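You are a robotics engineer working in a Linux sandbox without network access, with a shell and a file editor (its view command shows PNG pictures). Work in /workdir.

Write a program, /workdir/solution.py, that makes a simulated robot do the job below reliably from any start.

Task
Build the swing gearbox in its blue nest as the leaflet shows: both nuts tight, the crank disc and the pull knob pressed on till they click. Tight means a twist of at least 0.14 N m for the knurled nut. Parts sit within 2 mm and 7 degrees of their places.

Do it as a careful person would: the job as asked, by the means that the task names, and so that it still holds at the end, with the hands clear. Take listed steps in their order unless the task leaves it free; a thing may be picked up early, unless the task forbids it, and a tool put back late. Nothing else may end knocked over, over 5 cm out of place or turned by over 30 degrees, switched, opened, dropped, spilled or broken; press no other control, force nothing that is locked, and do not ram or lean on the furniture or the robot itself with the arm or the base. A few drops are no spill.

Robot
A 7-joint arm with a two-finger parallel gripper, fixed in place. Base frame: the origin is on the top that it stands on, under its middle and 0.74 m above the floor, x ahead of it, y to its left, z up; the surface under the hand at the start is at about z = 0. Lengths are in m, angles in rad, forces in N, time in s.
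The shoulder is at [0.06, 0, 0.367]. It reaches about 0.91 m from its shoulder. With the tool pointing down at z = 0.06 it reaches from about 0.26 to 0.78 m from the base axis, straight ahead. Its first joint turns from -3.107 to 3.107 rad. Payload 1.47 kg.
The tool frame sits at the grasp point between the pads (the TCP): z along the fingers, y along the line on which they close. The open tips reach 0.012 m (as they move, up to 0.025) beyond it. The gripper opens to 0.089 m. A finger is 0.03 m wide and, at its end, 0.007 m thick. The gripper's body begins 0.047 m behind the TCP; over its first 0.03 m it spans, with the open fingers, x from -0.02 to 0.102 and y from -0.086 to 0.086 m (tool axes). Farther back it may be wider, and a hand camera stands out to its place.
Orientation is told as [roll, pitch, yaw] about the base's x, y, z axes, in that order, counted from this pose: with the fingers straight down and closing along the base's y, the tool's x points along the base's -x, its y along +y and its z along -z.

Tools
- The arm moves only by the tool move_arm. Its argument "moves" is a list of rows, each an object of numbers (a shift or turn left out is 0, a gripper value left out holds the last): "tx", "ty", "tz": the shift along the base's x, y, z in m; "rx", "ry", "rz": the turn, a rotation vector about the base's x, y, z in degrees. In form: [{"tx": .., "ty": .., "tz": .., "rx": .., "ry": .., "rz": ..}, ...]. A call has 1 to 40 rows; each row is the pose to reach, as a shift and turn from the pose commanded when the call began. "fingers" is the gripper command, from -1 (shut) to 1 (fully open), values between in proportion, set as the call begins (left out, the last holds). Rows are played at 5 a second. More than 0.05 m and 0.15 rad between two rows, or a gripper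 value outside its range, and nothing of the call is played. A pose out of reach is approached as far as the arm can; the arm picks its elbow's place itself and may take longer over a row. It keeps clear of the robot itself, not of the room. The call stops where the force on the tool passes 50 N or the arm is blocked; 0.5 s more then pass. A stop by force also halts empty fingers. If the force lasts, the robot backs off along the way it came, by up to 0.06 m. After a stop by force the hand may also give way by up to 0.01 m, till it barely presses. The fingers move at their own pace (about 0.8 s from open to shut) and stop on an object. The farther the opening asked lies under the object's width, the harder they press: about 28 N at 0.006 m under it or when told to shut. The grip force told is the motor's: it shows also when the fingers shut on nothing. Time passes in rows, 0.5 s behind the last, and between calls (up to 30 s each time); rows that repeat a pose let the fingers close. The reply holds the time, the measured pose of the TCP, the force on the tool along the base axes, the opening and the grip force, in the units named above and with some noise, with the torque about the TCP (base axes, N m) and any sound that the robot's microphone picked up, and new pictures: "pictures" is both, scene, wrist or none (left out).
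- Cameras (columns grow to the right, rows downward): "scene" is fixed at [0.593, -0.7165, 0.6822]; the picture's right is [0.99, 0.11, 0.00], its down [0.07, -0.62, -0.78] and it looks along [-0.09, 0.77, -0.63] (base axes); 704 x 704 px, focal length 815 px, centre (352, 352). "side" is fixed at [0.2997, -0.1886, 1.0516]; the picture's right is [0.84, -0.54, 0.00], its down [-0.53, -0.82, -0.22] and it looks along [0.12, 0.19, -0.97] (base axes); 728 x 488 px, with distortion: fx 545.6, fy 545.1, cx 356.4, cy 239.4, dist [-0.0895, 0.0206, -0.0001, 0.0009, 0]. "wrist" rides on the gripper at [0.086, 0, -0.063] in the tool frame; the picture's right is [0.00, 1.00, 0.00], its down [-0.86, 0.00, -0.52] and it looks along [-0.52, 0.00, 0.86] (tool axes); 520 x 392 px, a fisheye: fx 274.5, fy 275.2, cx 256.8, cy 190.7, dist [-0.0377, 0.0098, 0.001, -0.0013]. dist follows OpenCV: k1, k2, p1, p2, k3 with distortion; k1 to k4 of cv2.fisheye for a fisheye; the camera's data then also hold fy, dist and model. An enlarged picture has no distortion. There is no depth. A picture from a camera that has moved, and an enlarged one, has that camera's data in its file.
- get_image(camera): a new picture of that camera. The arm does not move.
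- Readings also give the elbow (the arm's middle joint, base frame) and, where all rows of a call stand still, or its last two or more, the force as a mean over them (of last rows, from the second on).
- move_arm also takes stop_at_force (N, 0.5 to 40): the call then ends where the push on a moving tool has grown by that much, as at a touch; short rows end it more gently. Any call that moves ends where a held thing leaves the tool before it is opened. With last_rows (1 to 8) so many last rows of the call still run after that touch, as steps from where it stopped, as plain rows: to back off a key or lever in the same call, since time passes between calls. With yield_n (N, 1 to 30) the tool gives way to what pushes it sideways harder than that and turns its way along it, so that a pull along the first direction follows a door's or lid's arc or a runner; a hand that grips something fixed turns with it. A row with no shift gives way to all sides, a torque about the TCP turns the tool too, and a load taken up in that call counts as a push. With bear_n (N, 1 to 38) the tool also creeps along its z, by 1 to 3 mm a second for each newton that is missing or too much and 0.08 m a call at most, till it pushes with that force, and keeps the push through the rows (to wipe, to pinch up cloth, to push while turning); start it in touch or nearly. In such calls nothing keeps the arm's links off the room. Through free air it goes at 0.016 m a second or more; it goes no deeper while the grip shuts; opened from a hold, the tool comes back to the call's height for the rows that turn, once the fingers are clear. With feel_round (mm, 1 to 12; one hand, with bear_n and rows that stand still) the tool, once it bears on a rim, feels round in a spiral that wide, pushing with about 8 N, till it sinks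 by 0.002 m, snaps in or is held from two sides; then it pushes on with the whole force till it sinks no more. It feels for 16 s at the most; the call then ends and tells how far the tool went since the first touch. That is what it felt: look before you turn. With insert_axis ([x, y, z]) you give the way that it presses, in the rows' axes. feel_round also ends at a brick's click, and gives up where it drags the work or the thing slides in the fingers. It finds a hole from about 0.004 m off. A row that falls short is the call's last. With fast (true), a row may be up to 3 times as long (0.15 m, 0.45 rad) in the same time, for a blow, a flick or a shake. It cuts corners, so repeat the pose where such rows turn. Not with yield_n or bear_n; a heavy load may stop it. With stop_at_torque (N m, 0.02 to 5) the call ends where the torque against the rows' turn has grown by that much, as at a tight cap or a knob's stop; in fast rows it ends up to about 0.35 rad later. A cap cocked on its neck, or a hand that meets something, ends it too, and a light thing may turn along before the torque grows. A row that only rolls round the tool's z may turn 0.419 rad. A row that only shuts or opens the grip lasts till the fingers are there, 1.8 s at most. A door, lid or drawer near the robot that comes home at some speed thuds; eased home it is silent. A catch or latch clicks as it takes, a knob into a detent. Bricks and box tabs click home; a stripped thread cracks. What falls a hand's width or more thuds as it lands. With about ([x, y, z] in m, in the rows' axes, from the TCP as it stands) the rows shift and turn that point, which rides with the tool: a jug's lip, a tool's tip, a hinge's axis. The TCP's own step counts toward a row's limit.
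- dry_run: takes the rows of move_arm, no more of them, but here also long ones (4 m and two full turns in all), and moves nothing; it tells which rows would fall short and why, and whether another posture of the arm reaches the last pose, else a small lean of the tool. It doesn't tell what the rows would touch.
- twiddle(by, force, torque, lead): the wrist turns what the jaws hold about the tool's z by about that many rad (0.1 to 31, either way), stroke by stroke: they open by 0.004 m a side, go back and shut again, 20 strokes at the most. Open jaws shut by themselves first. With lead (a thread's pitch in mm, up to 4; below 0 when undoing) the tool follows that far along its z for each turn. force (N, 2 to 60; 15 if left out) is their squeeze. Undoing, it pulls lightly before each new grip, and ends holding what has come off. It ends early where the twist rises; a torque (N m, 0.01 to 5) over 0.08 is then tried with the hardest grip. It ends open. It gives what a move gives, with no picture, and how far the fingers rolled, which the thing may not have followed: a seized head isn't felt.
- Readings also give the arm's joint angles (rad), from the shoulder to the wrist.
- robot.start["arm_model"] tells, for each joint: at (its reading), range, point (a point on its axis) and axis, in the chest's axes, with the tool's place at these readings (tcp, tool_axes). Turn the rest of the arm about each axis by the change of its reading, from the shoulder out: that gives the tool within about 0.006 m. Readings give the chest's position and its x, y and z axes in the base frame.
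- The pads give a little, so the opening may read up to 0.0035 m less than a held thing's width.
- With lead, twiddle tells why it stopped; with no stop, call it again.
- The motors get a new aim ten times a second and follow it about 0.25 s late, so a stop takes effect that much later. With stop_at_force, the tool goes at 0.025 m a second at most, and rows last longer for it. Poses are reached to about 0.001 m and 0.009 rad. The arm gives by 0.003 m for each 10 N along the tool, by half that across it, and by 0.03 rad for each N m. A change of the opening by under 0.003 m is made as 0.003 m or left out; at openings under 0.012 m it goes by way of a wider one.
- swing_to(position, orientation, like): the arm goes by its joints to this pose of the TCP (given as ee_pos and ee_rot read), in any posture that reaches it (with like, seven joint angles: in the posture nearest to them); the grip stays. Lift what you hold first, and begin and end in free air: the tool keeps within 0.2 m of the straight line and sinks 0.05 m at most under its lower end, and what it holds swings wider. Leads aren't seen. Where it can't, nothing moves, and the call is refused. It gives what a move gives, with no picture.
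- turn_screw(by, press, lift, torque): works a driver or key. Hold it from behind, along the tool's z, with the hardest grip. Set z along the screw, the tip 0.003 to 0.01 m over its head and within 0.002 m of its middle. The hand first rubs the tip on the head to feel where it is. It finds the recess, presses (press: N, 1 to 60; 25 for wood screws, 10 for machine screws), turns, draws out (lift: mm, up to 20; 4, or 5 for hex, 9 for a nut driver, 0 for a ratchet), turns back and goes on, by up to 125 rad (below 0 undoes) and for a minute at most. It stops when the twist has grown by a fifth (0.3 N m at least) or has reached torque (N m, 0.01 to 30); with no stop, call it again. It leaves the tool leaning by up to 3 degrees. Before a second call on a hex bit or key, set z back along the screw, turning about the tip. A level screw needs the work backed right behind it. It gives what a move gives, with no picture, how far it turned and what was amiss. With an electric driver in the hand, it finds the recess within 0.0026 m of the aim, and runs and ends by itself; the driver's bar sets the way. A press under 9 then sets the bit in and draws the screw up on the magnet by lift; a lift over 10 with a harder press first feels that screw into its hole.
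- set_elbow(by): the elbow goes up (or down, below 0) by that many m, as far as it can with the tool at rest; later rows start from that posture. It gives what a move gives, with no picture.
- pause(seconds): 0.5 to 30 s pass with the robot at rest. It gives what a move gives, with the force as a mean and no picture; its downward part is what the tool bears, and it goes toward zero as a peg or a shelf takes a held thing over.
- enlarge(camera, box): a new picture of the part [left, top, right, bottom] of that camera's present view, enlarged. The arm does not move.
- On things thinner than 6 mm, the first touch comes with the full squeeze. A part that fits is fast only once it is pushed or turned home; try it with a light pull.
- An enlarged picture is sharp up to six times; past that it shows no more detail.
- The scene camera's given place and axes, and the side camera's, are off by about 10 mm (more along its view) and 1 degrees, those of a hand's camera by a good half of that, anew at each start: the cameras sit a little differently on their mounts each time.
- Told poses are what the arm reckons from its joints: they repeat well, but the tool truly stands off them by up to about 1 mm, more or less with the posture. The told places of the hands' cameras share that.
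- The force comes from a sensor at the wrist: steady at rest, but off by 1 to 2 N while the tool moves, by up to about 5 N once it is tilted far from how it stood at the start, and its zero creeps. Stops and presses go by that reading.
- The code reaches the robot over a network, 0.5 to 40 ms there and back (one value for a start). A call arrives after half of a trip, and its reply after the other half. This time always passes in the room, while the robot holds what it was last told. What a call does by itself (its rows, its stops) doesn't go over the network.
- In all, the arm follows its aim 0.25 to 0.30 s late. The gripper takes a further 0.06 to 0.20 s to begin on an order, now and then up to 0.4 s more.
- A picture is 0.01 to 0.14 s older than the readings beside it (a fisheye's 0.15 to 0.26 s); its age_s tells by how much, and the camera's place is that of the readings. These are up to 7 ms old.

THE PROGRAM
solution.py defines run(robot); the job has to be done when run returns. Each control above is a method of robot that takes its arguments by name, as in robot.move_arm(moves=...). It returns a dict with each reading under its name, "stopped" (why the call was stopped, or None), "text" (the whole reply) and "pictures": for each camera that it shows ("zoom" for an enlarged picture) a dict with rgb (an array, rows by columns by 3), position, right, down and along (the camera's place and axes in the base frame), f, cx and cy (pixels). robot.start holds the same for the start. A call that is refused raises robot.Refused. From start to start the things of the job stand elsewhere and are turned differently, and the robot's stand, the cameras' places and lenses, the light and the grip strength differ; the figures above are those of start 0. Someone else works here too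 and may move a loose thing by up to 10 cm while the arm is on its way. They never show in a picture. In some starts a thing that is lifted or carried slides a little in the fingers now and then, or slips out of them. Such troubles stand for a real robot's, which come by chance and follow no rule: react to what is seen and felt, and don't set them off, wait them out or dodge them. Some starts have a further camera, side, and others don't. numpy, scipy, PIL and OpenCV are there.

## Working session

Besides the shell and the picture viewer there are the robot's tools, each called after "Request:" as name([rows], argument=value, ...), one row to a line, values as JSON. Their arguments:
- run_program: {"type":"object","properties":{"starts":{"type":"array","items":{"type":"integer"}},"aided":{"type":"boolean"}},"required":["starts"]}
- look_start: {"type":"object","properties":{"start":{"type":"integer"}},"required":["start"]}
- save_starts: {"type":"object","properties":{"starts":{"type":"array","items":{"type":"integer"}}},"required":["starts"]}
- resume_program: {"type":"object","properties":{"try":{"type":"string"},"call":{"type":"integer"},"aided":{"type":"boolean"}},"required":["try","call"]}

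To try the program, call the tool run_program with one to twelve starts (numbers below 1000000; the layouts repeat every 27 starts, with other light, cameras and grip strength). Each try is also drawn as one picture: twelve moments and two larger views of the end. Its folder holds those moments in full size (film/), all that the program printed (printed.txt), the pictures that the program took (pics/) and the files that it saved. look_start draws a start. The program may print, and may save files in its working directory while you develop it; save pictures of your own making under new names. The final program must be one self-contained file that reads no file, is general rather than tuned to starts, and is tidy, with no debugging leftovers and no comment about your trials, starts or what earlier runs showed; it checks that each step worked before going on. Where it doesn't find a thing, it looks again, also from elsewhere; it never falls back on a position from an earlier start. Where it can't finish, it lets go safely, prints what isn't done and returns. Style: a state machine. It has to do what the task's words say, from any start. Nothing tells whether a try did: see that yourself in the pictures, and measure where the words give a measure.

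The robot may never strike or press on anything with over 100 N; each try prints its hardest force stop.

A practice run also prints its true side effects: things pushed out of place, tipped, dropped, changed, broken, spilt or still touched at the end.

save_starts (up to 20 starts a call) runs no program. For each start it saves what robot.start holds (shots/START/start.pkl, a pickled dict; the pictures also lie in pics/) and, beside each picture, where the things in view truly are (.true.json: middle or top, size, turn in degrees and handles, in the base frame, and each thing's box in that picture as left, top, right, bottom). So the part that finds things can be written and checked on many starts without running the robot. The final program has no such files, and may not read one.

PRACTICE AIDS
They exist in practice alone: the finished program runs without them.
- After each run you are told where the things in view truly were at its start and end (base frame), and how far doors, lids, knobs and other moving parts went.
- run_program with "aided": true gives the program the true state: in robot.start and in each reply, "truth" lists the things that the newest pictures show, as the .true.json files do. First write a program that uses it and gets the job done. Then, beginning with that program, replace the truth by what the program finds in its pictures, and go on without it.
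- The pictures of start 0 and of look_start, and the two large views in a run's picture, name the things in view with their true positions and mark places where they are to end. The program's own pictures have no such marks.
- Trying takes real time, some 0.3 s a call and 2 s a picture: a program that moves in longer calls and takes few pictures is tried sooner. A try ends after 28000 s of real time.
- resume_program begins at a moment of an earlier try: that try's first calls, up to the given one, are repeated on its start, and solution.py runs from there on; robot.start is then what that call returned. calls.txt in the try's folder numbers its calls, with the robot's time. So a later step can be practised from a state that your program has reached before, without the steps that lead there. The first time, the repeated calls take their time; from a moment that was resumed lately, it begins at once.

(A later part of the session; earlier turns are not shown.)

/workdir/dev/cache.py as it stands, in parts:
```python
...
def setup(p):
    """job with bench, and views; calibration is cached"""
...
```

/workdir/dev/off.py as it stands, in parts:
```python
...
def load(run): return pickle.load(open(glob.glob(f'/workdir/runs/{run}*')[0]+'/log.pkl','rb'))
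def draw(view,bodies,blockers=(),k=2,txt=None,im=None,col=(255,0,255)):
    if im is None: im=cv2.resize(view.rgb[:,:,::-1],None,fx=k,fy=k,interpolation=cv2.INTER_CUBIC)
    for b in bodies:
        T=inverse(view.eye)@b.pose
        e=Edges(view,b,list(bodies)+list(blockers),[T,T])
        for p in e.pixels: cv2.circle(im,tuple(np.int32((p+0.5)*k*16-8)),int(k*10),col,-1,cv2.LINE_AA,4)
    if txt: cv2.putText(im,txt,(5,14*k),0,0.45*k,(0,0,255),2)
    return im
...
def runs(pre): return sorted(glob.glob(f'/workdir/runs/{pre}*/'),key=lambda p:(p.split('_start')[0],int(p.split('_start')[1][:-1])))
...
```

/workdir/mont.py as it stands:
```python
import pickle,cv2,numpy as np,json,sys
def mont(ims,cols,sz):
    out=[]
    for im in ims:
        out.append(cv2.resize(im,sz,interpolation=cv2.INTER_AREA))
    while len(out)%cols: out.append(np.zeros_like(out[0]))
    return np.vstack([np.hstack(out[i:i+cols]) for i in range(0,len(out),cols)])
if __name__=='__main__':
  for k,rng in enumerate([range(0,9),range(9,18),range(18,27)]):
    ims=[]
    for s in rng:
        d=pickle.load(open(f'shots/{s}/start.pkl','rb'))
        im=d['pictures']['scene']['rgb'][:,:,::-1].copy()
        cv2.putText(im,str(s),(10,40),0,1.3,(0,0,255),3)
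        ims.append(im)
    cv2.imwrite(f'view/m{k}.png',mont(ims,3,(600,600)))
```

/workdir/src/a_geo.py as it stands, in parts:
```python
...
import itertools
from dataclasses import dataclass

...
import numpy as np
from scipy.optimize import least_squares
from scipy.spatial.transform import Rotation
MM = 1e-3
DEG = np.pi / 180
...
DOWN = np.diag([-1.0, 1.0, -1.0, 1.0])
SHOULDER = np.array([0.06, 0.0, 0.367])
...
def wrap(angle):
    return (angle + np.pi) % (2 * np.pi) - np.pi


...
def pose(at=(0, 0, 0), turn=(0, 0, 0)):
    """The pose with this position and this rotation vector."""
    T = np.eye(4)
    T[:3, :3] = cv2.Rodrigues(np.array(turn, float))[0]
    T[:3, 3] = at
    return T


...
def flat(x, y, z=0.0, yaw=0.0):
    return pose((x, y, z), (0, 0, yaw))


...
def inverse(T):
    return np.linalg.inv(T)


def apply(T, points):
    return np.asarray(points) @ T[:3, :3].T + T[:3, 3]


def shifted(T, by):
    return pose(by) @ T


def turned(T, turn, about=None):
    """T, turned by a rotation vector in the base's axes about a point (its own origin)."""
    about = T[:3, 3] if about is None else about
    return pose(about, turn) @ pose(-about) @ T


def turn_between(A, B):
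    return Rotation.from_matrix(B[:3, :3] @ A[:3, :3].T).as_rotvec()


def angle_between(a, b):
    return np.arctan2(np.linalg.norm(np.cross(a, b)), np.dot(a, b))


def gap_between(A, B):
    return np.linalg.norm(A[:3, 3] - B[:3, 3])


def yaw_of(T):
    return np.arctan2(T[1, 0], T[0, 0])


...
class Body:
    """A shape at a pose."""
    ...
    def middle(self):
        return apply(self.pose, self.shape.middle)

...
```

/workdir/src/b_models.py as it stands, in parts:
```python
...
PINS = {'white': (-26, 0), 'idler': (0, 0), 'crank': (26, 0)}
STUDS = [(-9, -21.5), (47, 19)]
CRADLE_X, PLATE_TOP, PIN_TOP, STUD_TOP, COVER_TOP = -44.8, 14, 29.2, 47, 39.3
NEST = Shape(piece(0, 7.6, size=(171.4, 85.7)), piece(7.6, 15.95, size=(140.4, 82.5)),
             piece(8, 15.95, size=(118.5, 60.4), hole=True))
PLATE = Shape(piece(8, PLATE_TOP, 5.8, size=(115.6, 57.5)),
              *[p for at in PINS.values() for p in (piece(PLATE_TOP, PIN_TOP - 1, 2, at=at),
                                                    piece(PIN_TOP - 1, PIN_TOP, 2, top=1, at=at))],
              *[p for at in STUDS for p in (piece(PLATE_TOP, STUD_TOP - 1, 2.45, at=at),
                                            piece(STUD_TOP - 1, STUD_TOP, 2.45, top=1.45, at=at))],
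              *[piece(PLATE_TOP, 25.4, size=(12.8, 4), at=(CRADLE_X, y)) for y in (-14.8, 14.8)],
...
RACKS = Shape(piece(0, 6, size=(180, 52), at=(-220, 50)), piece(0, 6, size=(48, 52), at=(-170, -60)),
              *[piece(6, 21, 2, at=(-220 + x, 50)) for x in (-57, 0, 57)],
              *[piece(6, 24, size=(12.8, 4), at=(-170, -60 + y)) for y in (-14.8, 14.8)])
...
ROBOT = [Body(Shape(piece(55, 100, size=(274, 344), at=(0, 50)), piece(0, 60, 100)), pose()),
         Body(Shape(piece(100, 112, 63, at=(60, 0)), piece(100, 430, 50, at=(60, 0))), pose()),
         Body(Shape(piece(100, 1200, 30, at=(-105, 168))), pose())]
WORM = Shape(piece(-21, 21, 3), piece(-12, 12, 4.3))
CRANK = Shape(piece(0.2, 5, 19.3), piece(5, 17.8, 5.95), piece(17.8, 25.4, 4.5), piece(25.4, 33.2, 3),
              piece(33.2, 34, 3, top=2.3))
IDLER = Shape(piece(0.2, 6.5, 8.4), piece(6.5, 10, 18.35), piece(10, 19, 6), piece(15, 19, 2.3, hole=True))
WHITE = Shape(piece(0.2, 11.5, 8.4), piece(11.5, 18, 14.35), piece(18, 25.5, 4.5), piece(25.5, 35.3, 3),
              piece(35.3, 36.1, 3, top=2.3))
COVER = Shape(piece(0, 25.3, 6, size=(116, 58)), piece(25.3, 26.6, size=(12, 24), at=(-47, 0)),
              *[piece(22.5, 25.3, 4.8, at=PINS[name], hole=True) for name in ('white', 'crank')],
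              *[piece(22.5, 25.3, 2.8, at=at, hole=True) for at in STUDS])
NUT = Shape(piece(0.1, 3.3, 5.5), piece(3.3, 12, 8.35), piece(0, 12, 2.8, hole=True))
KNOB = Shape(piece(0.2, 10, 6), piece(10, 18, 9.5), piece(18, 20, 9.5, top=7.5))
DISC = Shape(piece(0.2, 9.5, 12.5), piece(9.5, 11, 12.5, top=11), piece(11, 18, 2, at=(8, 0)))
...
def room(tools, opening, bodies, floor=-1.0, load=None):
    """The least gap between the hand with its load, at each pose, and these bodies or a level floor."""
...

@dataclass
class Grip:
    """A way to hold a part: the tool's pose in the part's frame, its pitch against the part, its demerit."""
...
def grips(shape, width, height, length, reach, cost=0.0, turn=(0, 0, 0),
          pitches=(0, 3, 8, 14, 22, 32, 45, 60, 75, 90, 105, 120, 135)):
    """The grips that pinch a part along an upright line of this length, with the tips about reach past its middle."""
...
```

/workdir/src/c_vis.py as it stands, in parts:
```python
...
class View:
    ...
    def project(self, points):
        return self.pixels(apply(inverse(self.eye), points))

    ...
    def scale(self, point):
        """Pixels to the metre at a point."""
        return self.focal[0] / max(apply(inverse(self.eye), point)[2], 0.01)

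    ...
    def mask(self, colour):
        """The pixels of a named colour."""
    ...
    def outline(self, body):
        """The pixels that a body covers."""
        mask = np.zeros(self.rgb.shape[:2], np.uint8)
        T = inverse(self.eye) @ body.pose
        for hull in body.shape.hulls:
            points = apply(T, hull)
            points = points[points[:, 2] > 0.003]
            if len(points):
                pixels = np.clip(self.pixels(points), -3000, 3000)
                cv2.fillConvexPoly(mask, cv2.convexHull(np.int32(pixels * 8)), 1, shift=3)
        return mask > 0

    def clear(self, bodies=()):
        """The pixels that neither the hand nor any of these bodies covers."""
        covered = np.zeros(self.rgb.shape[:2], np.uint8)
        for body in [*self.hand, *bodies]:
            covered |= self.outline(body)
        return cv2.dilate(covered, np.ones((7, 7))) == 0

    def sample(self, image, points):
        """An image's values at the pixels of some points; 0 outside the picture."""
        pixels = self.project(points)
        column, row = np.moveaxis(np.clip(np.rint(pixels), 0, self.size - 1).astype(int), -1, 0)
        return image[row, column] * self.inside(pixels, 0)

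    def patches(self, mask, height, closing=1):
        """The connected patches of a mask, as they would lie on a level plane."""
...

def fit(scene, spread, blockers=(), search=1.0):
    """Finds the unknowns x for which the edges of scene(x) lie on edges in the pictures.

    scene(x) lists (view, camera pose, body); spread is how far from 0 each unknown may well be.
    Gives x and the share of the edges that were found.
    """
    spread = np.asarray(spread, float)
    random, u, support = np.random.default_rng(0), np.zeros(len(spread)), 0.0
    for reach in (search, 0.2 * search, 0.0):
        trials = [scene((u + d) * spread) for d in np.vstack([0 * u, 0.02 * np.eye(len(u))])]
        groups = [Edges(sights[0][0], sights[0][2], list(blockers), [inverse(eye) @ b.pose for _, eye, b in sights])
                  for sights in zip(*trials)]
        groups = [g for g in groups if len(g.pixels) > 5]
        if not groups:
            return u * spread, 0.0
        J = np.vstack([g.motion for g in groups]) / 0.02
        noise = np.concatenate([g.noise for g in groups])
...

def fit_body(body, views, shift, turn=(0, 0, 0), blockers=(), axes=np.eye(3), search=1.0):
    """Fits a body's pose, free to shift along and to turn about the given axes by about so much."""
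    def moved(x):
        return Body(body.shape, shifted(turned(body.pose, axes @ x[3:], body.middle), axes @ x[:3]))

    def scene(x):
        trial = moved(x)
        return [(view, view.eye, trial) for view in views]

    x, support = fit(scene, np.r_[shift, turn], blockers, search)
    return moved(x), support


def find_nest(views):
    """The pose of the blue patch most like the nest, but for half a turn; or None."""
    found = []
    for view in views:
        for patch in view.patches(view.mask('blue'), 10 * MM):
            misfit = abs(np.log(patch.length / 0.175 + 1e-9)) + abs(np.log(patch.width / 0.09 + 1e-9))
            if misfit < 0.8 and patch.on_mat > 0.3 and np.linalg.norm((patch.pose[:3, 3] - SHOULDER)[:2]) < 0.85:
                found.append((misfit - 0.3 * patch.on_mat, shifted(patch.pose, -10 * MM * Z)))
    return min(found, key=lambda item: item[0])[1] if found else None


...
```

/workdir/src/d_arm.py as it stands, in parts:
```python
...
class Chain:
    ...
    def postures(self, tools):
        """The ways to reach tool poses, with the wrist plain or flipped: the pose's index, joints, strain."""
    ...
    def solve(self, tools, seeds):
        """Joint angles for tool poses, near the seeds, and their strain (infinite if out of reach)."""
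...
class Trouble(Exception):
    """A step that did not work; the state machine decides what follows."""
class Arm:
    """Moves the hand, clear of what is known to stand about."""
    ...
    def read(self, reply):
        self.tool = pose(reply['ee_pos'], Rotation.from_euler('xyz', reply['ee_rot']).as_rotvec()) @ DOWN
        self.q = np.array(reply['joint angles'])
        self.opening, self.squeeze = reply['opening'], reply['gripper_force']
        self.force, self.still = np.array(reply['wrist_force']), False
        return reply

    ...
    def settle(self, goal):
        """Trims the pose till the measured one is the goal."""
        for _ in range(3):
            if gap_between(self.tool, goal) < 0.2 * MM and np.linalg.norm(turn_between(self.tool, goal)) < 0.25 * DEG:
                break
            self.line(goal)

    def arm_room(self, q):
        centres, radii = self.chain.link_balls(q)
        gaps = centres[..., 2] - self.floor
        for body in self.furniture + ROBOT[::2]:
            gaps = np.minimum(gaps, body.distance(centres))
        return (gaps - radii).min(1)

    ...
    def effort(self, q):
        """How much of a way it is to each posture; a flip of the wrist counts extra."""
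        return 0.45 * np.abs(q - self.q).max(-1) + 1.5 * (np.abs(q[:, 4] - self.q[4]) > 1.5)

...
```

```bash
cd /workdir && python - <<'E'
p='src/a_geo.py'; s=open(p).read()
s=s.replace("from scipy.optimize import least_squares","from scipy.optimize import least_squares, linprog")
s=s.replace("from dataclasses import dataclass","from dataclasses import dataclass, field")
s=s.replace('''def gap_between(A, B):''','''def twist_between(A, B):
    return np.linalg.norm(turn_between(A, B))


def gap_between(A, B):''')
open(p,'w').write(s)

p='src/b_models.py'; s=open(p).read()
a=s.index("@dataclass\nclass Kind")
s=s[:a]+'''SPINS = np.array([flat(0, 0, 0, a * DEG) for a in range(0, 360, 10)])


@dataclass
class Kind:
    """A kind of part. From above it shows its colour at the height face, over this outline (a diameter, or sides)."""
    name: str
    shape: Shape
    colour: str
    face: float
    outline: tuple
    grips: list
    falls: tuple = ()                           # the tilts at which it can lie when it has fallen over
    symmetry: np.ndarray = field(default_factory=SPINS.copy)        # the turns that leave it the same to grip
    mark: tuple = ()                            # points that are redder (1) or less red (-1) than the rest
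    rest: tuple = (0, 0, 0)                     # how it is turned when it lies as it should

    def lying(self, place, tilt=0.0):
        """The part at rest on a level surface, with its middle over a place."""
        body = Body(self.shape, pose(turn=Y * tilt * DEG) @ pose(turn=self.rest))
        return Body(self.shape, place @ shifted(body.pose, -np.r_[body.middle[:2], body.points[:, 2].min()]))

    def tilt(self, T):
        """How far a pose is tilted from the way the part should lie."""
        return abs(angle_between(T[:3, 2], Z) - np.linalg.norm(self.rest))


WORM_KIND = Kind('steel worm', WORM, 'grey', 4, (42, 8),
                 grips(WORM, 42, 0, 6, 3.1, turn=X * 90 * DEG, pitches=(0,))
                 + grips(WORM, 8.6, 0, 24, 3.1, pitches=(90,)),
                 symmetry=np.vstack([SPINS, SPINS @ pose(turn=X * np.pi)]), rest=Y * 90 * DEG)
CRANK_KIND = Kind('black crank gear', CRANK, 'black', 4, (38,),
                  grips(CRANK, 11.9, 11.4, 12, 4.9) + grips(CRANK, 38.6, 2.7, 4.6, 1.5, cost=3), (119,))
IDLER_KIND = Kind('yellow idler gear', IDLER, 'yellow', 9, (36,),
                  grips(IDLER, 12, 14.7, 8, 3.4) + grips(IDLER, 36.7, 8.2, 3.5, 4, cost=3), (32, 144, 180))
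WHITE_KIND = Kind('white gear', WHITE, 'white', 16, (28,),
                  grips(WHITE, 9, 22, 7, 2.4) + grips(WHITE, 28.7, 14.7, 6.5, 4, cost=3), (28, 122))
COVER_KIND = Kind('cover', COVER, 'grey', 14, (122, 66), grips(COVER, 58, 17, 16, 8), (180,),
                  symmetry=SPINS[::18], mark=(1, [(-47, y, 26.6) for y in (-8, 0, 8)]))
NUT_KIND = Kind('knurled nut', NUT, 'yellow', 8, (17,), grips(NUT, 16.7, 8, 8, 3.5), (90, 180))
KNOB_KIND = Kind('pull knob', KNOB, 'blue', 15, (20,), grips(KNOB, 19, 14, 8, 5), (70, 90, 180))
DISC_KIND = Kind('crank disc', DISC, 'red', 7, (25,), grips(DISC, 25, 5.5, 8, 3.3), (90, 155),
                 mark=(-1, [(8, y, z) for y in (-1, 0, 1) for z in (12, 14.5, 17)]))


@dataclass
class Step:
    """One step of the leaflet. Heights are in mm above the part's seat."""
    kind: Kind
    seat: np.ndarray                            # its pose in the plate's frame
    entry: float                                # where it first meets what it goes on
    landing: float = 0.0                        # where it comes to rest before it is fastened
    fastening: str = ''


def seat_at(place, height, turn=(0, 0, 0)):
    return pose(np.r_[place, height] * MM, turn)


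STEPS = [Step(WORM_KIND, seat_at((CRADLE_X, 0), 28.5, X * 90 * DEG), 8.5),
         Step(CRANK_KIND, seat_at(PINS['crank'], PLATE_TOP), 15.5),
         Step(IDLER_KIND, seat_at(PINS['idler'], PLATE_TOP), 15.5),
         Step(WHITE_KIND, seat_at(PINS['white'], PLATE_TOP), 15.5),
         Step(COVER_KIND, seat_at((0, 0), PLATE_TOP), 14),
         *[Step(NUT_KIND, seat_at(stud, COVER_TOP), 8, 4.7, 'screw') for stud in STUDS],
         Step(KNOB_KIND, seat_at(PINS['white'], 42), 8.5, 1, 'press'),
         Step(DISC_KIND, seat_at(PINS['crank'], 42), 6.5, 1, 'press')]
'''
open(p,'w').write(s)

p='src/c_vis.py'; s=open(p).read()
a=s.index("def fit_body"); b=s.index("def find_nest")
s=s[:a]+'''def fit_body(body, views, shift, turn=(0, 0, 0), blockers=(), axes=np.eye(3)):
    """Fits a body's pose, free to shift along and to turn about the given axes by about so much.

    The pose is as the last view has it; the cameras of the others may be a little off against that.
    """
    def moved(x):
        return Body(body.shape, shifted(turned(body.pose, axes @ x[3:6], body.middle), axes @ x[:3]))

    def scene(x):
        trial, drifts = moved(x), np.r_[x[6:], 0, 0, 0].reshape(-1, 3)
        return [(view, shifted(view.eye, drift), trial) for view, drift in zip(views, drifts)]

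    x, support = fit(scene, np.r_[shift, turn, [0.4 * MM] * 3 * (len(views) - 1)], blockers)
    return moved(x), support


def by_mark(kind, body, views):
    """The body, turned about its axis so that its mark is where the views show it."""
    if not kind.mark:
        return body
    sign, points = kind.mark
    poses = body.pose @ kind.symmetry
    redness = [sum(view.sample(view.tint[..., 0], apply(T, np.array(points) * MM)).mean() for view in views)
               for T in poses]
    return Body(body.shape, poses[np.argmax(sign * np.array(redness))])


'''+s[b:]
s=s.replace("def fit(scene, spread, blockers=(), search=1.0):","def fit(scene, spread, blockers=()):").replace("for reach in (search, 0.2 * search, 0.0):","for reach in (1.0, 0.2, 0.0):")
open(p,'w').write(s)
E
cat > src/f_bench.py <<'E'


# ---------------------------------------------------------------- the bench

def hull_of(mask):
    """The convex hull of a mask's larger patches."""
    points = cv2.findNonZero(cv2.erode(np.uint8(mask), np.ones((5, 5))))
    hull = np.zeros(mask.shape, np.uint8)
    return (hull if points is None else cv2.fillConvexPoly(hull, cv2.convexHull(points), 1)) > 0


def grown(mask, pixels):
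    """A mask, grown (or shrunk, below 0) by so many pixels."""
    if pixels < 0:
        return ~grown(~mask, -pixels)
    return cv2.distanceTransform(np.uint8(~mask), cv2.DIST_L2, 3) <= pixels


def weighed(image, stencil):
    return cv2.filter2D(image, -1, stencil, borderType=cv2.BORDER_REPLICATE)


class Bench:
    """The nest and the racks, what has been built so far, and a map of the loose things round them."""

    CELL = 2 * MM
    CORNER = np.array([-0.6, -0.5])
    LIKENESS = np.float32([0, 0, 0.45, 1])      # of the four layers to the part that is sought

    def __init__(self, nest, plate, furniture):
        self.nest, self.racks, self.furniture = Body(NEST, nest), Body(RACKS, nest), furniture
        self.plate = plate
        self.built = [Body(PLATE, pose())]      # in the plate's frame
        xs, ys = np.meshgrid(*[np.arange(low, -low, self.CELL) for low in self.CORNER])
        self.grid = apply(nest, np.dstack([xs, ys, 0 * xs]))
        self.taken = np.ones(xs.shape, bool)    # cells that have not been seen to be free
        self.gaps = np.zeros(xs.shape)

    def assembly(self, plate=None):
        return [Body(body.shape, (self.plate if plate is None else plate) @ body.pose) for body in self.built]

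    def fixtures(self):
        return [self.nest, self.racks, *self.assembly()]

    def surface(self, points):
        """The height of what a part would rest on under these points; thin pins do not count."""
        heights = np.arange(0.5, 40) * MM
        columns = (np.asarray(points) * [1, 1, 0])[..., None, None, :] + np.outer(heights, Z)
        columns = columns + np.array([X, -X, Y, -Y])[:, None] * 2.6 * MM
        solid = np.any([body.distance(columns) < 0 for body in self.fixtures()], 0)
        return np.where(solid, heights + 0.5 * MM, 0).max(-1).min(-1)

    def settled(self, body):
        """The body as it would come to rest from there, tipping over any edge under it."""
        points = body.points[::3]
        arms = points - body.middle
        best = linprog([1, 0, 0], -np.c_[np.ones(len(arms)), arms[:, 1], -arms[:, 0]],
                       points[:, 2] - self.surface(points), bounds=[(None, None), (-0.45, 0.45), (-0.45, 0.45)]).x
        return Body(body.shape, shifted(turned(body.pose, np.r_[best[1:], 0], body.middle), best[0] * Z))

    def layers(self, view, colour):
        """For each pixel: 0 hidden, 1 background, 2 some loose thing, 3 a loose thing of this colour."""
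        background = view.mask('mat') | (view.mask('blue') & ~view.clear([self.nest]))
        background |= view.mask('cream') & ~view.clear([self.racks])
        free = view.clear(ROBOT + self.furniture[:1]) & hull_of(background)
        free &= view.clear(self.assembly()) | (view.mask(colour) if colour in ('yellow', 'red', 'black') else False)
        return np.uint8(free) * (1 + ~background + (~background & view.mask(colour)))

    def note(self, view, part=None):
        """Brings the map up to date with a view; the part that is about to be taken is left out."""
        layers = self.layers(view, 'grey')
        known = ~view.clear(self.fixtures())
        if part is not None:
            known |= grown(view.outline(part), 3 * MM * view.scale(part.middle))
        layers[known & view.clear()] = 1
        seen = view.sample(layers, self.grid + 3 * MM * Z)
        loose = cv2.morphologyEx(np.uint8(seen > 1), cv2.MORPH_OPEN, np.ones((3, 3)))
        self.taken = np.where(seen > 0, loose > 0, self.taken)
        self.gaps = (cv2.distanceTransform(np.uint8(~self.taken), cv2.DIST_L2, 5) - 0.5) * self.CELL

    def distance(self, points):
        """The distance from points to the loose things on the map."""
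        cells = np.rint((apply(inverse(self.nest.pose), points)[..., :2] - self.CORNER) / self.CELL).astype(int)
        column, row = np.moveaxis(np.clip(cells, 0, np.array(self.gaps.shape[::-1]) - 1), -1, 0)
        return np.maximum(self.gaps[row, column], points[..., 2] - Arm.CLUTTER + 3 * MM)

    def stencils(self, outline):
        """For each turn of an outline on the grid: the turn, its inside and a band round it."""
        half = int(np.linalg.norm(outline) * MM / 2 / self.CELL) + 6
        u, v = np.meshgrid(*[np.arange(-half, half + 1) * self.CELL / MM] * 2)
        for yaw in np.arange(0, np.pi, 10 * DEG if len(outline) > 1 else np.pi):
            a, b = u * np.cos(yaw) + v * np.sin(yaw), v * np.cos(yaw) - u * np.sin(yaw)
            out = np.hypot(a, b) - outline[0] / 2
            if len(outline) > 1:
                out = np.maximum(np.abs(a) - outline[0] / 2, np.abs(b) - outline[1] / 2)
            yield yaw, *[np.float32(mask / mask.sum()) for mask in (out < -0.5, (out > 2.5) & (out < 9))]

    def leads(self, kind, views, least=0.45):
        """The places where these views show something like a part of this kind, best first."""
        layers = np.array([view.sample(self.layers(view, kind.colour), self.grid + kind.face * MM * Z) for view in views])
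        count = (layers > 0).sum(0)
        like = np.float32(self.LIKENESS[layers].sum(0) / np.maximum(count, 1))
        inner, outer = np.where(count, like, np.float32(0.2)), np.where(count, like, np.float32(0.3))
        yaws, scores = zip(*[(yaw, weighed(inner, inside) - weighed(outer, band))
                             for yaw, inside, band in self.stencils(kind.outline)])
        score, turn, found = np.max(scores, 0), np.argmax(scores, 0), []
        while len(found) < 4 and score.max() > least:
            cell = np.unravel_index(score.argmax(), score.shape)
            point = self.grid[cell]
            found.append(flat(*point[:2], self.surface(point), yaw_of(self.nest.pose) + yaws[turn[cell]]))
            score[np.linalg.norm(self.grid - point, axis=2) < 0.8 * kind.outline[0] * MM] = 0
        return found

    def likeness(self, kind, body, view):
        """How well the body's outline in a view is filled with its colour and set off from what is round it."""
        layers, outline = self.layers(view, kind.colour), view.outline(body)
        pixels = MM * view.scale(body.middle)
        inside, band = grown(outline, -0.5 * pixels), grown(outline, 3.5 * pixels) & ~grown(outline, pixels)
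        values = np.where(layers, self.LIKENESS[layers], 0.5)
        return values[inside].mean() - values[band].mean() if inside.any() and band.any() else 0.0

    def identify(self, kind, place, views):
        """The part, in the pose that best explains what the views show at a place; or None."""
        def tried(body, shift, rise, tilt, handicap):
            yaw = 5 * DEG if len(kind.outline) > 1 or kind.tilt(body.pose) > 20 * DEG else 0
            body, support = fit_body(by_mark(kind, body, views), views, np.array([shift, shift, rise]) * MM,
                                     (tilt * DEG, tilt * DEG, yaw), self.fixtures())
            likeness = min(self.likeness(kind, body, view) for view in views)
            return support + likeness - handicap, support, likeness, body

        trials = [tried(kind.lying(place), 2.5, 0.7, 0.2, 0)]
        settled = self.settled(trials[0][-1])
        if kind.tilt(settled.pose) > 2 * DEG or gap_between(settled.pose, trials[0][-1].pose) > 2.5 * MM:
            trials.append(tried(settled, 1.5, 1.5, 3, 0))
        trials.append(tried(max(trials, key=lambda trial: trial[0])[-1], 2.5, 3, 7, 0.1))
        if max(trial[0] for trial in trials) < 1.15:
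            trials += [tried(kind.lying(place @ spin, tilt), 3, 1, 2, 0.1)
                       for tilt in kind.falls for spin in SPINS[::36 if tilt == 180 else 2]]
        _, support, likeness, body = max(trials, key=lambda trial: trial[0])
        debug('identify', kind.name, [np.round(t[1:3], 2).tolist() for t in trials[:3]], len(trials), round(support, 2), round(likeness, 2), body.middle, round(kind.tilt(body.pose) / DEG))
        return by_mark(kind, body, views) if support > 0.25 and likeness > 0.45 else None

    def sight(self, view, blockers=()):
        """The poses of the plate and the nest as this view has them; notes how the plate now lies in the nest."""
        def moved(x):
            return shifted(turned(pose(), x[3:6], self.nest.middle), x[:3]), self.plate @ flat(x[6], x[7], 0, x[8])

        def scene(x):
            drift, plate = moved(x)
            return [(view, view.eye, Body(b.shape, drift @ b.pose)) for b in (self.nest, *self.assembly(plate))]

        spread = np.r_[[MM] * 3, [0.15 * DEG] * 3, 0.7 * MM, 0.7 * MM, 0.5 * DEG]
        x, support = fit(scene, spread, [*blockers, self.nest, *self.assembly()])
        debug('sight', round(support, 2), np.round(x / np.r_[[MM] * 3, [DEG] * 3, MM, MM, DEG], 2))
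        if support < 0.25:
            raise Trouble('the nest was not seen well')
        drift, self.plate = moved(x)
        return drift @ self.plate, drift @ self.nest.pose
E
cat > src/g_plan.py <<'E'


# ---------------------------------------------------------------- choosing poses

@dataclass
class Way:
    """A pose for the hand, the pose in free air that it is reached from, and the arm's posture there."""
    cost: float
    index: int
    goal: np.ndarray
    before: np.ndarray
    q: np.ndarray


class Planner:
    """Chooses how to take a part and how to put it down, by clearance, reach and uprightness."""

    SLACK = 9 * MM                              # by how much the fingers are wider than a part they pass
    LEAN = 47 * DEG                             # the most that the hand leans
    REGRIP = 9.0                                # the demerit of putting a part down to take it anew
    STROKE = 2.62                               # how far the wrist rolls in a stroke of twiddle

    def __init__(self, arm, bench):
        self.arm, self.bench = arm, bench

    def ways(self, goals, openings, bodies, lean=LEAN, load=None, upward=False):
        """The ways to these poses from free air, along the fingers or straight down, best first."""
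        arm, goals = self.arm, np.asarray(goals)
        leans = np.arccos(np.clip(-goals[:, 2, 2], -1, 1))
        index = np.flatnonzero(leans < lean)
        for opening in openings:
            index = index[room(goals[index], opening, [], 0.0) > 0.7 * MM]
        if not len(index):
            return []
        backs = np.tile(Z, (len(index), 1)) if upward else -goals[index, :3, 2]
        befores = arm.cleared(goals[index], backs, max(openings), load)
        gap = np.min([room(goals[index], opening, bodies) for opening in openings]
                     + [room(goals[index] + share * (befores - goals[index]), max(openings), bodies)
                        for share in (0.2, 0.45)], 0)
        beside = np.min([room(T, max(openings), arm.furniture + ROBOT) for T in (goals[index], befores)], 0)
        costs = 4 * np.maximum(1 - gap / (5 * MM), 0) ** 2 + 4 * np.maximum(1 - beside / 0.025, 0) ** 2
        free = (gap > 0.3 * MM) & (beside > 5 * MM)
        if not free.any():
            return []
        index, befores, costs = index[free], befores[free], costs[free] + 0.05 * leans[index[free]] / DEG
        which, q, strain = arm.chain.postures(goals[index])
        if not len(which):
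            return []
        above, more = arm.chain.solve(befores[which], q)
        costs = costs[which] + np.maximum(strain, more)
        costs[np.minimum(arm.arm_room(q), arm.arm_room(above)) < 0.01] = np.inf
        return [Way(costs[i], index[which[i]], goals[index[which[i]]], befores[which[i]], above[i])
                for i in np.argsort(costs) if np.isfinite(costs[i])]

    def seatings(self, step, tool, width):
        """The ways to seat a part that the tool holds so; one for each of its symmetric turns at the most."""
        bench, kind, screwed = self.bench, step.kind, step.fastening == 'screw'
        if screwed and np.linalg.norm(tool[:2, 3] - tool[:2, 2] * (tool[2, 3] - 8 * MM) / tool[2, 2]) > 2 * MM:
            return []
        goals = shifted(bench.plate @ step.seat, step.landing * MM * Z) @ kind.symmetry @ tool
        ways = self.ways(goals, (width, width + 7 * MM), [bench.nest, *bench.assembly()], (5 if screwed else 25) * DEG,
                         Body(kind.shape, inverse(tool)), upward=True)
        if screwed:
            rolls = np.array([flat(0, 0, 0, a) for a in np.linspace(0, self.STROKE, 10)])
            ways = [way for way in ways if way.q[6] < self.arm.chain.high[6] - self.STROKE - 0.2
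                    and room(way.goal @ rolls, width + 8 * MM, self.arm.furniture + ROBOT).min() > 8 * MM]
        return ways

    def pickings(self, step, part):
        """Grips and ways to take a part, best first. Those from which it can be seated directly are preferred."""
        kind, found = step.kind, []

        def least(grip):
            return grip.cost + (grip.pitch > 25 * DEG) * (self.REGRIP + 0.1 * max(grip.pitch - self.LEAN, 0) / DEG)

        for grip in sorted(kind.grips, key=least):
            if found and least(grip) > 0.8 * min(way.cost for _, way in found):
                break
            ways = self.ways(part.pose @ kind.symmetry @ grip.tool, (grip.width, grip.width + self.SLACK),
                             [*self.bench.fixtures(), self.bench])
            seatings = self.seatings(step, grip.tool, grip.width) if ways else []
            for way in ways:
                onward = [seating.cost + 1.5 * (abs(seating.q[4] - way.q[4]) > 1.5) + 0.1 * abs(seating.q[6] - way.q[6])
                          for seating in seatings if not kind.mark or seating.index == way.index]
                way.cost += least(grip) + min(onward + [self.REGRIP * (grip.pitch <= 25 * DEG)])
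                found.append((grip, way))
        return sorted(found, key=lambda item: item[1].cost + 0.3 * self.arm.effort(item[1].q[None])[0])

    def set_downs(self, kind, load, width):
        """The ways to put the held part down on a free spot, as nearly upright as the hand can lean."""
        bench, tool = self.bench, self.arm.tool
        upright = min((pose(turn=Y * lean * DEG) @ DOWN for lean in sorted(range(-45, 46), key=abs)),
                      key=lambda T: round(kind.tilt(T @ load.pose) / (1.5 * DEG)))
        height = max(-apply(upright, load.points)[:, 2].min(), MM - room([upright], width, [], 0.0)[0])
        upright = shifted(upright, np.r_[-apply(upright, load.middle)[:2], height])
        spots = bench.grid[::10, ::10].reshape(-1, 3)
        gaps = np.min([body.distance(spots + 3 * MM * Z) for body in [bench, *bench.fixtures()]], 0)
        gaps = np.min([gaps, *[body.distance(spots + 0.07 * Z) - 0.06 for body in bench.furniture + ROBOT]], 0)
        costs = (np.linalg.norm(spots - tool[:3, 3], axis=1) + 5 * np.maximum(kind.shape.radius + 0.05 - gaps, 0)
                 + 3 * np.maximum(np.abs(np.linalg.norm((spots - SHOULDER)[:, :2], axis=1) - 0.45) - 0.12, 0))
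        goals = [pose(spot * [1, 1, 0]) @ spin @ upright for spot in spots[np.argsort(costs)[:8:2]] for spin in SPINS[::2]]
        return self.ways(goals, (width, width + self.SLACK), [*bench.fixtures(), bench], load=load, upward=True)
E
python - <<'E'
p='/workdir/src/d_arm.py'; s=open(p).read()
s=s.replace('''    def arm_room(self, q):''','''    def cleared(self, tools, backs, opening, load):
        """These poses, each drawn back along its direction till the hand and its load are in free air."""
        tools = np.array(tools)
        for _ in range(40):
            lack = 5 * MM - room(tools, opening, self.work, self.floor, load)
            if lack.max() < 0.5 * MM:
                break
            tools[:, :3, 3] += backs * np.maximum(lack, 0)[:, None]
        return tools

    def arm_room(self, q):''')
s=s.replace("np.linalg.norm(turn_between(self.tool, goal)) < 0.25 * DEG","twist_between(self.tool, goal) < 0.25 * DEG")
open(p,'w').write(s)
E
cat >> dev/off.py <<'E'
def debug(*a): pass
E
cat > dev/t_id.py <<'E'
from dev.cache import *
import dev.off as off
log=[]
off.debug=lambda *a: log.append(a)
for p in runs('011')[int(sys.argv[1])::2]:
    j,V=setup(p); b=j.bench; print(p[-8:-1])
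    for A,B in zip(V[5::2],V[6::2]):
        t=A.tag[0]; k=KN[t['name']]; t0=time.time(); c=np.array(t['centre'])
        F=[P for P in b.leads(k,[A],0.3) if np.linalg.norm(P[:2,3]-c[:2])<0.02]
        if not F: print('  ',t['name'],'no lead'); continue
        r1=b.identify(k,F[0],[A]); l1=log[-1]; r2=b.identify(k,F[0],[A,B]); l2=log[-1]
        e=lambda l: np.round((l[6]-c)/MM,1)
        yaw=f" yaw {wrap(yaw_of(r2.pose)-t['yaw']*DEG)/DEG:.0f}" if k.mark and r2 else ''
        bad = r1 is None or r2 is None or np.abs(e(l2)).max()>1.3 or l1[3]>3 or l2[3]>3 or l2[7]>1 or abs(l1[7]-l2[7])>2 or k is DISC_KIND or (k.mark and abs(float(yaw[5:]))>2)
        if bad: print('  ',t['name'][:11],t['tilt'],'A',*l1[2:6],e(l1),l1[7],'AB',*l2[2:6],e(l2),l2[7],yaw,f'{time.time()-t0:.1f}s')
E
(python -m dev.t_id 0 > /tmp/a.txt 2>&1 & python -m dev.t_id 1 > /tmp/b.txt 2>&1; wait); cat /tmp/a.txt /tmp/b.txt
```

```text
start30
   crank disc 0 A [[0.78, 0.98], [0.78, 0.98]] 2 0.78 0.98 [-0.4  0.1 -0.1] 0 AB [[0.78, 0.98], [0.78, 0.98]] 2 0.78 0.98 [-0.7  0.3 -0.6] 0  yaw 3 0.9s
   gearbox cov 0 A [[0.92, 0.97], [0.92, 0.97]] 2 0.92 0.97 [-0.5 -0.2 -1.3] 0 AB [[0.88, 0.97], [0.88, 0.97]] 2 0.88 0.97 [-0.3 -0.4 -1.5] 0  yaw -0 1.5s
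   idler gear 0 A [[0.73, 0.99], [0.73, 1.0]] 2 0.73 0.99 [-0.3  0.  -2.4] 0 AB [[0.7, 0.99], [0.7, 0.99]] 2 0.7 0.99 [-0.5 -0.2 -1.8] 0  0.8s
   steel worm 10 A [[0.49, 0.76], [0.58, 0.74], [0.56, 0.74]] 3 0.58 0.74 [ 0.  -0.5 -4.8] 5 AB [[0.41, 0.63], [0.48, 0.77], [0.48, 0.76]] 3 0.48 0.77 [-1.9 -1.  -2.8] 8  1.3s
start34
   steel worm 41 A [[0.47, 0.32], [0.46, 0.33], [0.51, 0.32]] 3 0.47 0.32 [ 2.1  0.4 -5.5] 0 AB [[0.44, 0.48], [0.53, 0.69], [0.53, 0.68]] 3 0.53 0.69 [-1.3  1.3 -4.2] 17  1.5s
   knurled nut 0 A [[0.76, 0.96], [0.89, 0.97]] 2 0.89 0.97 [-0.7 -0.2 -0. ] 11 AB [[0.8, 0.04], [0.8, 0.04], [0.32, 0.04]] 21 0.8 0.04 [ 1.  -0.2  0.5] 0  4.4s
   idler gear 0 A [[0.59, 0.99], [0.62, 0.99]] 2 0.59 0.99 [ 0.1 -0.5 -1.7] 0 AB [[0.63, 0.97], [0.66, 0.98]] 2 0.63 0.97 [-0.1 -1.  -1.4] 0  0.9s
   crank disc 0 A [[0.8, 0.98], [0.87, 0.98]] 2 0.8 0.98 [ 0.5 -0.6 -0. ] 0 AB [[0.82, 0.98], [0.86, 0.97]] 2 0.82 0.98 [ 0.4 -0.6 -0.5] 0  yaw 5 0.9s
   gearbox cov 0 A [[0.91, 0.95], [0.92, 0.95]] 2 0.91 0.95 [ 0.9 -0.5 -0.8] 0 AB [[0.89, 0.92], [0.89, 0.92]] 2 0.89 0.92 [ 0.6 -0.4 -1.4] 0  yaw -0 1.4s
start37
   worm gear 0 A [[0.45, 0.8], [0.46, 0.8]] 2 0.45 0.8 [ 0.2 -0.6 -1.1] 0 AB [[0.56, 0.41], [0.57, 0.41], [0.31, 0.38]] 38 0.56 0.41 [ 0.4 -1.  -0.7] 0  8.8s
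   knurled nut 0 A [[0.75, 0.95], [0.88, 0.96]] 2 0.88 0.96 [-0.4 -1.8  0.6] 12 AB [[0.79, 0.95], [0.8, 0.96]] 2 0.79 0.95 [-0.2 -0.6  0.1] 0  0.7s
   crank disc 0 A [[0.76, 0.97], [0.76, 0.97]] 2 0.76 0.97 [-0.5 -0.5  0.2] 0 AB [[0.81, 0.69], [0.78, 0.69]] 2 0.81 0.69 [-0.1 -0.8  0.2] 0  yaw 5 0.7s
   steel worm 176 A [[0.4, 0.78], [0.48, 0.8]] 2 0.48 0.8 [ 0.3 -0.8 -3.7] 3 AB [[0.44, 0.74], [0.46, 0.69]] 2 0.44 0.74 [ 0.6  0.3 -0.2] 0  1.2s
   crank gear 0 A [[0.43, 0.6], [0.48, 0.61], [0.18, 0.4]] 20 0.43 0.6 [ 0.2  0.2 -0.7] 0 AB [[0.54, 0.6], [0.53, 0.6], [0.15, 0.4]] 20 0.54 0.6 [ 0.2  0.2 -0.3] 0  7.3s
start41
   idler gear 0 A [[0.65, 1.0], [0.68, 1.0]] 2 0.65 1.0 [-0.9 -1.4 -2.2] 0 AB [[0.65, 0.57], [0.66, 0.58]] 2 0.65 0.57 [-1.1 -1.3 -1.4] 0  0.9s
   gearbox cov 0 A [[0.91, 0.95], [0.92, 0.95]] 2 0.91 0.95 [-1.  -0.8 -1.2] 0 AB [[0.9, 0.95], [0.9, 0.95]] 2 0.9 0.95 [-0.8 -1.3 -1.4] 0  yaw 0 1.5s
   crank disc 0 A [[0.86, 0.98], [0.87, 0.98]] 2 0.86 0.98 [-1.3  0.3 -0.4] 0 AB [[0.83, 0.98], [0.83, 0.98]] 2 0.83 0.98 [-1.6  0.3 -0.3] 0  yaw 0 0.8s
   steel worm 109 A [[0.47, 0.39], [0.48, 0.41]] 2 0.47 0.39 [-0.1  1.9 -0.6] 0 AB [[0.41, 0.2], [0.43, 0.0]] 2 0.41 0.2 [ 0.1  1.4 -0.4] 0  1.2s
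   crank gear 12 A [[0.35, 0.93], [0.56, 0.92], [0.59, 0.92]] 3 0.56 0.92 [ 0.3 -1.8 -2.5] 10 AB [[0.3, 0.73], [0.65, 0.83], [0.64, 0.83]] 3 0.65 0.83 [ 0.6 -0.7 -1. ] 12  1.2s
start43
   knurled nut 0 A [[0.78, 0.96], [0.8, 0.97]] 2 0.78 0.96 [0.4 0.9 0.3] 0 AB [[0.8, 0.93], [0.81, 0.93]] 2 0.8 0.93 [0.5 1.4 0.8] 0  0.7s
   steel worm 176 A [[0.48, 0.57], [0.5, 0.58]] 2 0.48 0.57 [-0.2  2.8  0.5] 0 AB [[0.49, 0.82], [0.51, 0.84]] 2 0.49 0.82 [-0.5  0.4 -1.5] 0  1.0s
   crank disc 0 A [[0.81, 0.98], [0.85, 0.98]] 2 0.81 0.98 [0.2 1.1 0.1] 0 AB [[0.79, 0.98], [0.79, 0.98]] 2 0.79 0.98 [-0.3  1.  -0.3] 0  yaw -5 0.8s
start48
   crank disc 0 A [[0.71, 0.97], [0.74, 0.97]] 2 0.71 0.97 [-0.4  0.1  0.4] 0 AB [[0.74, 0.97], [0.74, 0.97]] 2 0.74 0.97 [-0.6 -0.1  0.5] 0  yaw -4 0.9s
   knurled nut 0 A [[0.71, 0.96], [0.76, 0.96]] 2 0.71 0.96 [ 0.4 -0.3  1.7] 0 AB [[0.76, 0.91], [0.79, 0.91]] 2 0.76 0.91 [ 1.  -0.4  1.5] 0  0.7s
   worm gear 0 A [[0.28, 0.88], [0.36, 0.9]] 2 0.36 0.9 [ 0.7 -1.2 -7.3] 2 AB [[0.37, 0.63], [0.4, 0.63], [0.18, 0.54]] 38 0.37 0.63 [ 0.9 -0.6 -0.3] 0  9.2s
   idler gear 0 A [[0.66, 0.98], [0.69, 0.98]] 2 0.66 0.98 [ 0.3 -0.4 -1.9] 0 AB [[0.67, 0.98], [0.68, 0.98]] 2 0.67 0.98 [ 0.7 -0.  -1.4] 0  0.5s
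start33
   steel worm 176 A [[0.43, 0.13], [0.48, 0.09]] 2 0.43 0.13 [-0.6  2.9 -0.6] 0 AB [[0.42, 0.73], [0.47, 0.62]] 2 0.42 0.73 [-0.2 -1.5 -1.5] 0  1.1s
   crank disc 0 A [[0.88, 0.98], [0.88, 0.98]] 2 0.88 0.98 [-0.2 -0.8  0.4] 0 AB [[0.81, 0.98], [0.81, 0.98]] 2 0.81 0.98 [-0.1 -0.7 -0. ] 0  yaw 10 0.9s
start35
   crank disc 0 A [[0.82, 0.97], [0.8, 0.97]] 2 0.82 0.97 [-1.1 -1.2  0.2] 0 AB [[0.84, 0.86], [0.82, 0.86]] 2 0.84 0.86 [-1.  -1.8  0.3] 0  yaw 6 0.7s
   crank gear 0 A [[0.69, 0.62], [0.7, 0.62]] 2 0.69 0.62 [-0.4 -0.9  0.5] 0 AB [[0.7, 0.6], [0.7, 0.61]] 2 0.7 0.6 [ 0.7 -1.9  0.1] 0  0.7s
   idler gear 0 A [[0.71, 1.0], [0.74, 1.0]] 2 0.71 1.0 [-0.3 -1.6 -2.3] 0 AB [[0.36, 0.0], [0.38, 0.0], [0.17, 0.0]] 39 0.36 0.0 [-0.3 -1.6 -2. ] 0  9.3s
   steel worm 176 A [[0.46, 0.36], [0.49, 0.37]] 2 0.46 0.36 [ 2.2  0.1 -0. ] 0 AB [[0.42, 0.74], [0.46, 0.76]] 2 0.42 0.74 [-0.9 -1.2 -0.5] 0  1.2s
   knurled nut 0 A [[0.72, 0.97], [0.82, 0.97]] 2 0.72 0.97 [-2.  -1.1 -0.6] 0 AB [[0.72, 0.66], [0.73, 0.66]] 2 0.72 0.66 [-2.2 -1.2 -0.5] 0  0.6s
start40
   steel worm 176 A [[0.46, 0.72], [0.52, 0.73]] 2 0.46 0.72 [ 0.5 -0.4  0. ] 0 AB [[0.51, 0.75], [0.53, 0.73]] 2 0.51 0.75 [-0.1 -1.7 -1.5] 0  1.1s
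   knurled nut 0 A [[0.74, 0.93], [0.84, 0.93]] 2 0.84 0.93 [ 0.2 -1.8 -2.1] 11 AB [[0.79, 0.9], [0.8, 0.92]] 2 0.79 0.9 [-0.8  0.4  0.6] 0  0.7s
   crank disc 0 A [[0.89, 0.98], [0.89, 0.98]] 2 0.89 0.98 [-0.6 -0.2  0.1] 0 AB [[0.84, 0.98], [0.82, 0.98]] 2 0.84 0.98 [-1.  -0.1 -0.1] 0  yaw -10 0.9s
start42
   steel worm 176 A [[0.48, 0.58], [0.51, 0.58]] 2 0.48 0.58 [ 0.1  0.2 -1. ] 0 AB [[0.49, 0.74], [0.48, 0.73]] 2 0.49 0.74 [-0.4 -1.7 -1.2] 0  1.1s
   knurled nut 0 A [[0.82, 0.76], [0.88, 0.78]] 2 0.82 0.76 [-0.6 -0.9  0.5] 0 AB [[0.75, 0.37], [0.75, 0.37], [0.36, 0.36]] 21 0.75 0.37 [-0.5 -0.7 -0.6] 0  4.2s
   worm gear 0 A [[0.51, 0.99], [0.52, 0.99]] 2 0.51 0.99 [ 0.5 -1.1 -1.2] 0 AB [[0.59, 0.96], [0.59, 0.96]] 2 0.59 0.96 [ 0.4 -1.6 -0.8] 0  0.8s
   idler gear 0 A [[0.69, 1.0], [0.7, 1.0]] 2 0.69 1.0 [ 0.1 -0.7 -2.2] 0 AB [[0.67, 0.99], [0.68, 0.99]] 2 0.67 0.99 [ 0.5 -0.9 -1.7] 0  0.8s
   gearbox cov 0 A [[0.8, 0.97], [0.86, 0.97]] 2 0.8 0.97 [-0.2 -1.  -0.9] 0 AB [[0.8, 0.94], [0.8, 0.94]] 2 0.8 0.94 [-0.3 -0.8 -1.4] 0  yaw 0 1.4s
   crank disc 0 A [[0.74, 0.98], [0.75, 0.98]] 2 0.74 0.98 [-0.9  0.2  0. ] 0 AB [[0.76, 0.97], [0.76, 0.97]] 2 0.76 0.97 [-0.9  0.1 -0.4] 0  yaw -4 0.7s
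start45
   pull knob 0 A [[0.84, 0.99], [0.85, 0.99]] 2 0.84 0.99 [-0.6 -0.1 -0.3] 0 AB [[0.85, 0.0], [0.85, 0.0], [0.16, 0.0]] 39 0.85 0.0 [-0.4 -0.6 -0.4] 0  8.1s
   crank disc 0 A [[0.73, 0.97], [0.73, 0.98]] 2 0.73 0.97 [-0.1  1.3 -0.3] 0 AB [[0.77, 0.98], [0.73, 0.98]] 2 0.77 0.98 [-0.3  1.1 -0.5] 0  yaw 7 0.8s
   gearbox cov 0 A [[0.91, 0.97], [0.91, 0.97]] 2 0.91 0.97 [-0.9  0.6 -1.5] 0 AB [[0.87, 0.97], [0.87, 0.97]] 2 0.87 0.97 [-1.2  0.5 -1.9] 0  yaw 0 1.4s
   idler gear 0 A [[0.59, 0.99], [0.63, 1.0]] 2 0.59 0.99 [-0.8 -0.2 -2. ] 0 AB [[0.63, 0.98], [0.65, 0.98]] 2 0.63 0.98 [-0.2 -0.  -1.5] 0  0.7s
start52
   worm gear 0 A [[0.62, 0.99], [0.62, 1.0]] 2 0.62 0.99 [ 0.4 -0.4 -0.7] 0 AB [[0.31, 0.0], [0.31, 0.0], [0.18, 0.0]] 38 0.31 0.0 [ 0.5 -0.4 -0.7] 0  8.5s
   crank disc 0 A [[0.83, 0.98], [0.85, 0.98]] 2 0.83 0.98 [0.6 0.6 0.6] 0 AB [[0.8, 0.98], [0.8, 0.98]] 2 0.8 0.98 [0.3 0.9 0.4] 0  yaw -5 0.8s
```

```bash
cd /workdir && python - <<'E'
p='src/c_vis.py'; s=open(p).read()
old=s[s.index("        T = inverse(self.eye) @ body.pose\n        for hull"):s.index("        return mask > 0")]
new='''        T, border = inverse(self.eye) @ body.pose, np.float32([(0, 0), (1, 0), (1, 1), (0, 1)] * self.size)
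        for hull in body.shape.hulls:
            points = apply(T, hull)
            points = points[points[:, 2] > 0.01]
            if len(points) > 2:
                area, shown = cv2.intersectConvexConvex(cv2.convexHull(np.float32(self.pixels(points))), border)
                if area > 0:
                    cv2.fillConvexPoly(mask, np.int32(shown * 8), 1, shift=3)
'''
s=s.replace(old,new); open(p,'w').write(s)
E
cat > dev/t_id2.py <<'E'
from dev.cache import *
ims=[]
def crop(v,im,c,r,k=1):
    p=v.project(c)*k; h=int(r*v.scale(c)*k); return cv2.getRectSubPix(im,(2*h,2*h),tuple(map(float,p)))
for p in runs('011')[:8]:
    j,V=setup(p); b=j.bench
    for A,B in zip(V[5::2],V[6::2]):
        t=A.tag[0]; k=KN[t['name']]; c=np.array(t['centre'])
        if t['name']!=sys.argv[1]: continue
        F=[P for P in b.leads(k,[A],0.2) if np.linalg.norm(P[:2,3]-c[:2])<0.02]
        r=b.identify(k,F[0],[A,B]) or k.lying(F[0])
        for v in (A,B):
            ims.append(crop(v,draw(v,[r],k=2),c,0.028,2)); ims.append(crop(v,cv2.cvtColor(np.uint8(b.layers(v,k.colour)*80),cv2.COLOR_GRAY2BGR),c,0.028))
cv2.imwrite('view/a.png',mont(ims,8,(230,230)))
E
python -m dev.t_id2 'steel worm'
```

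```text
(no output)
```

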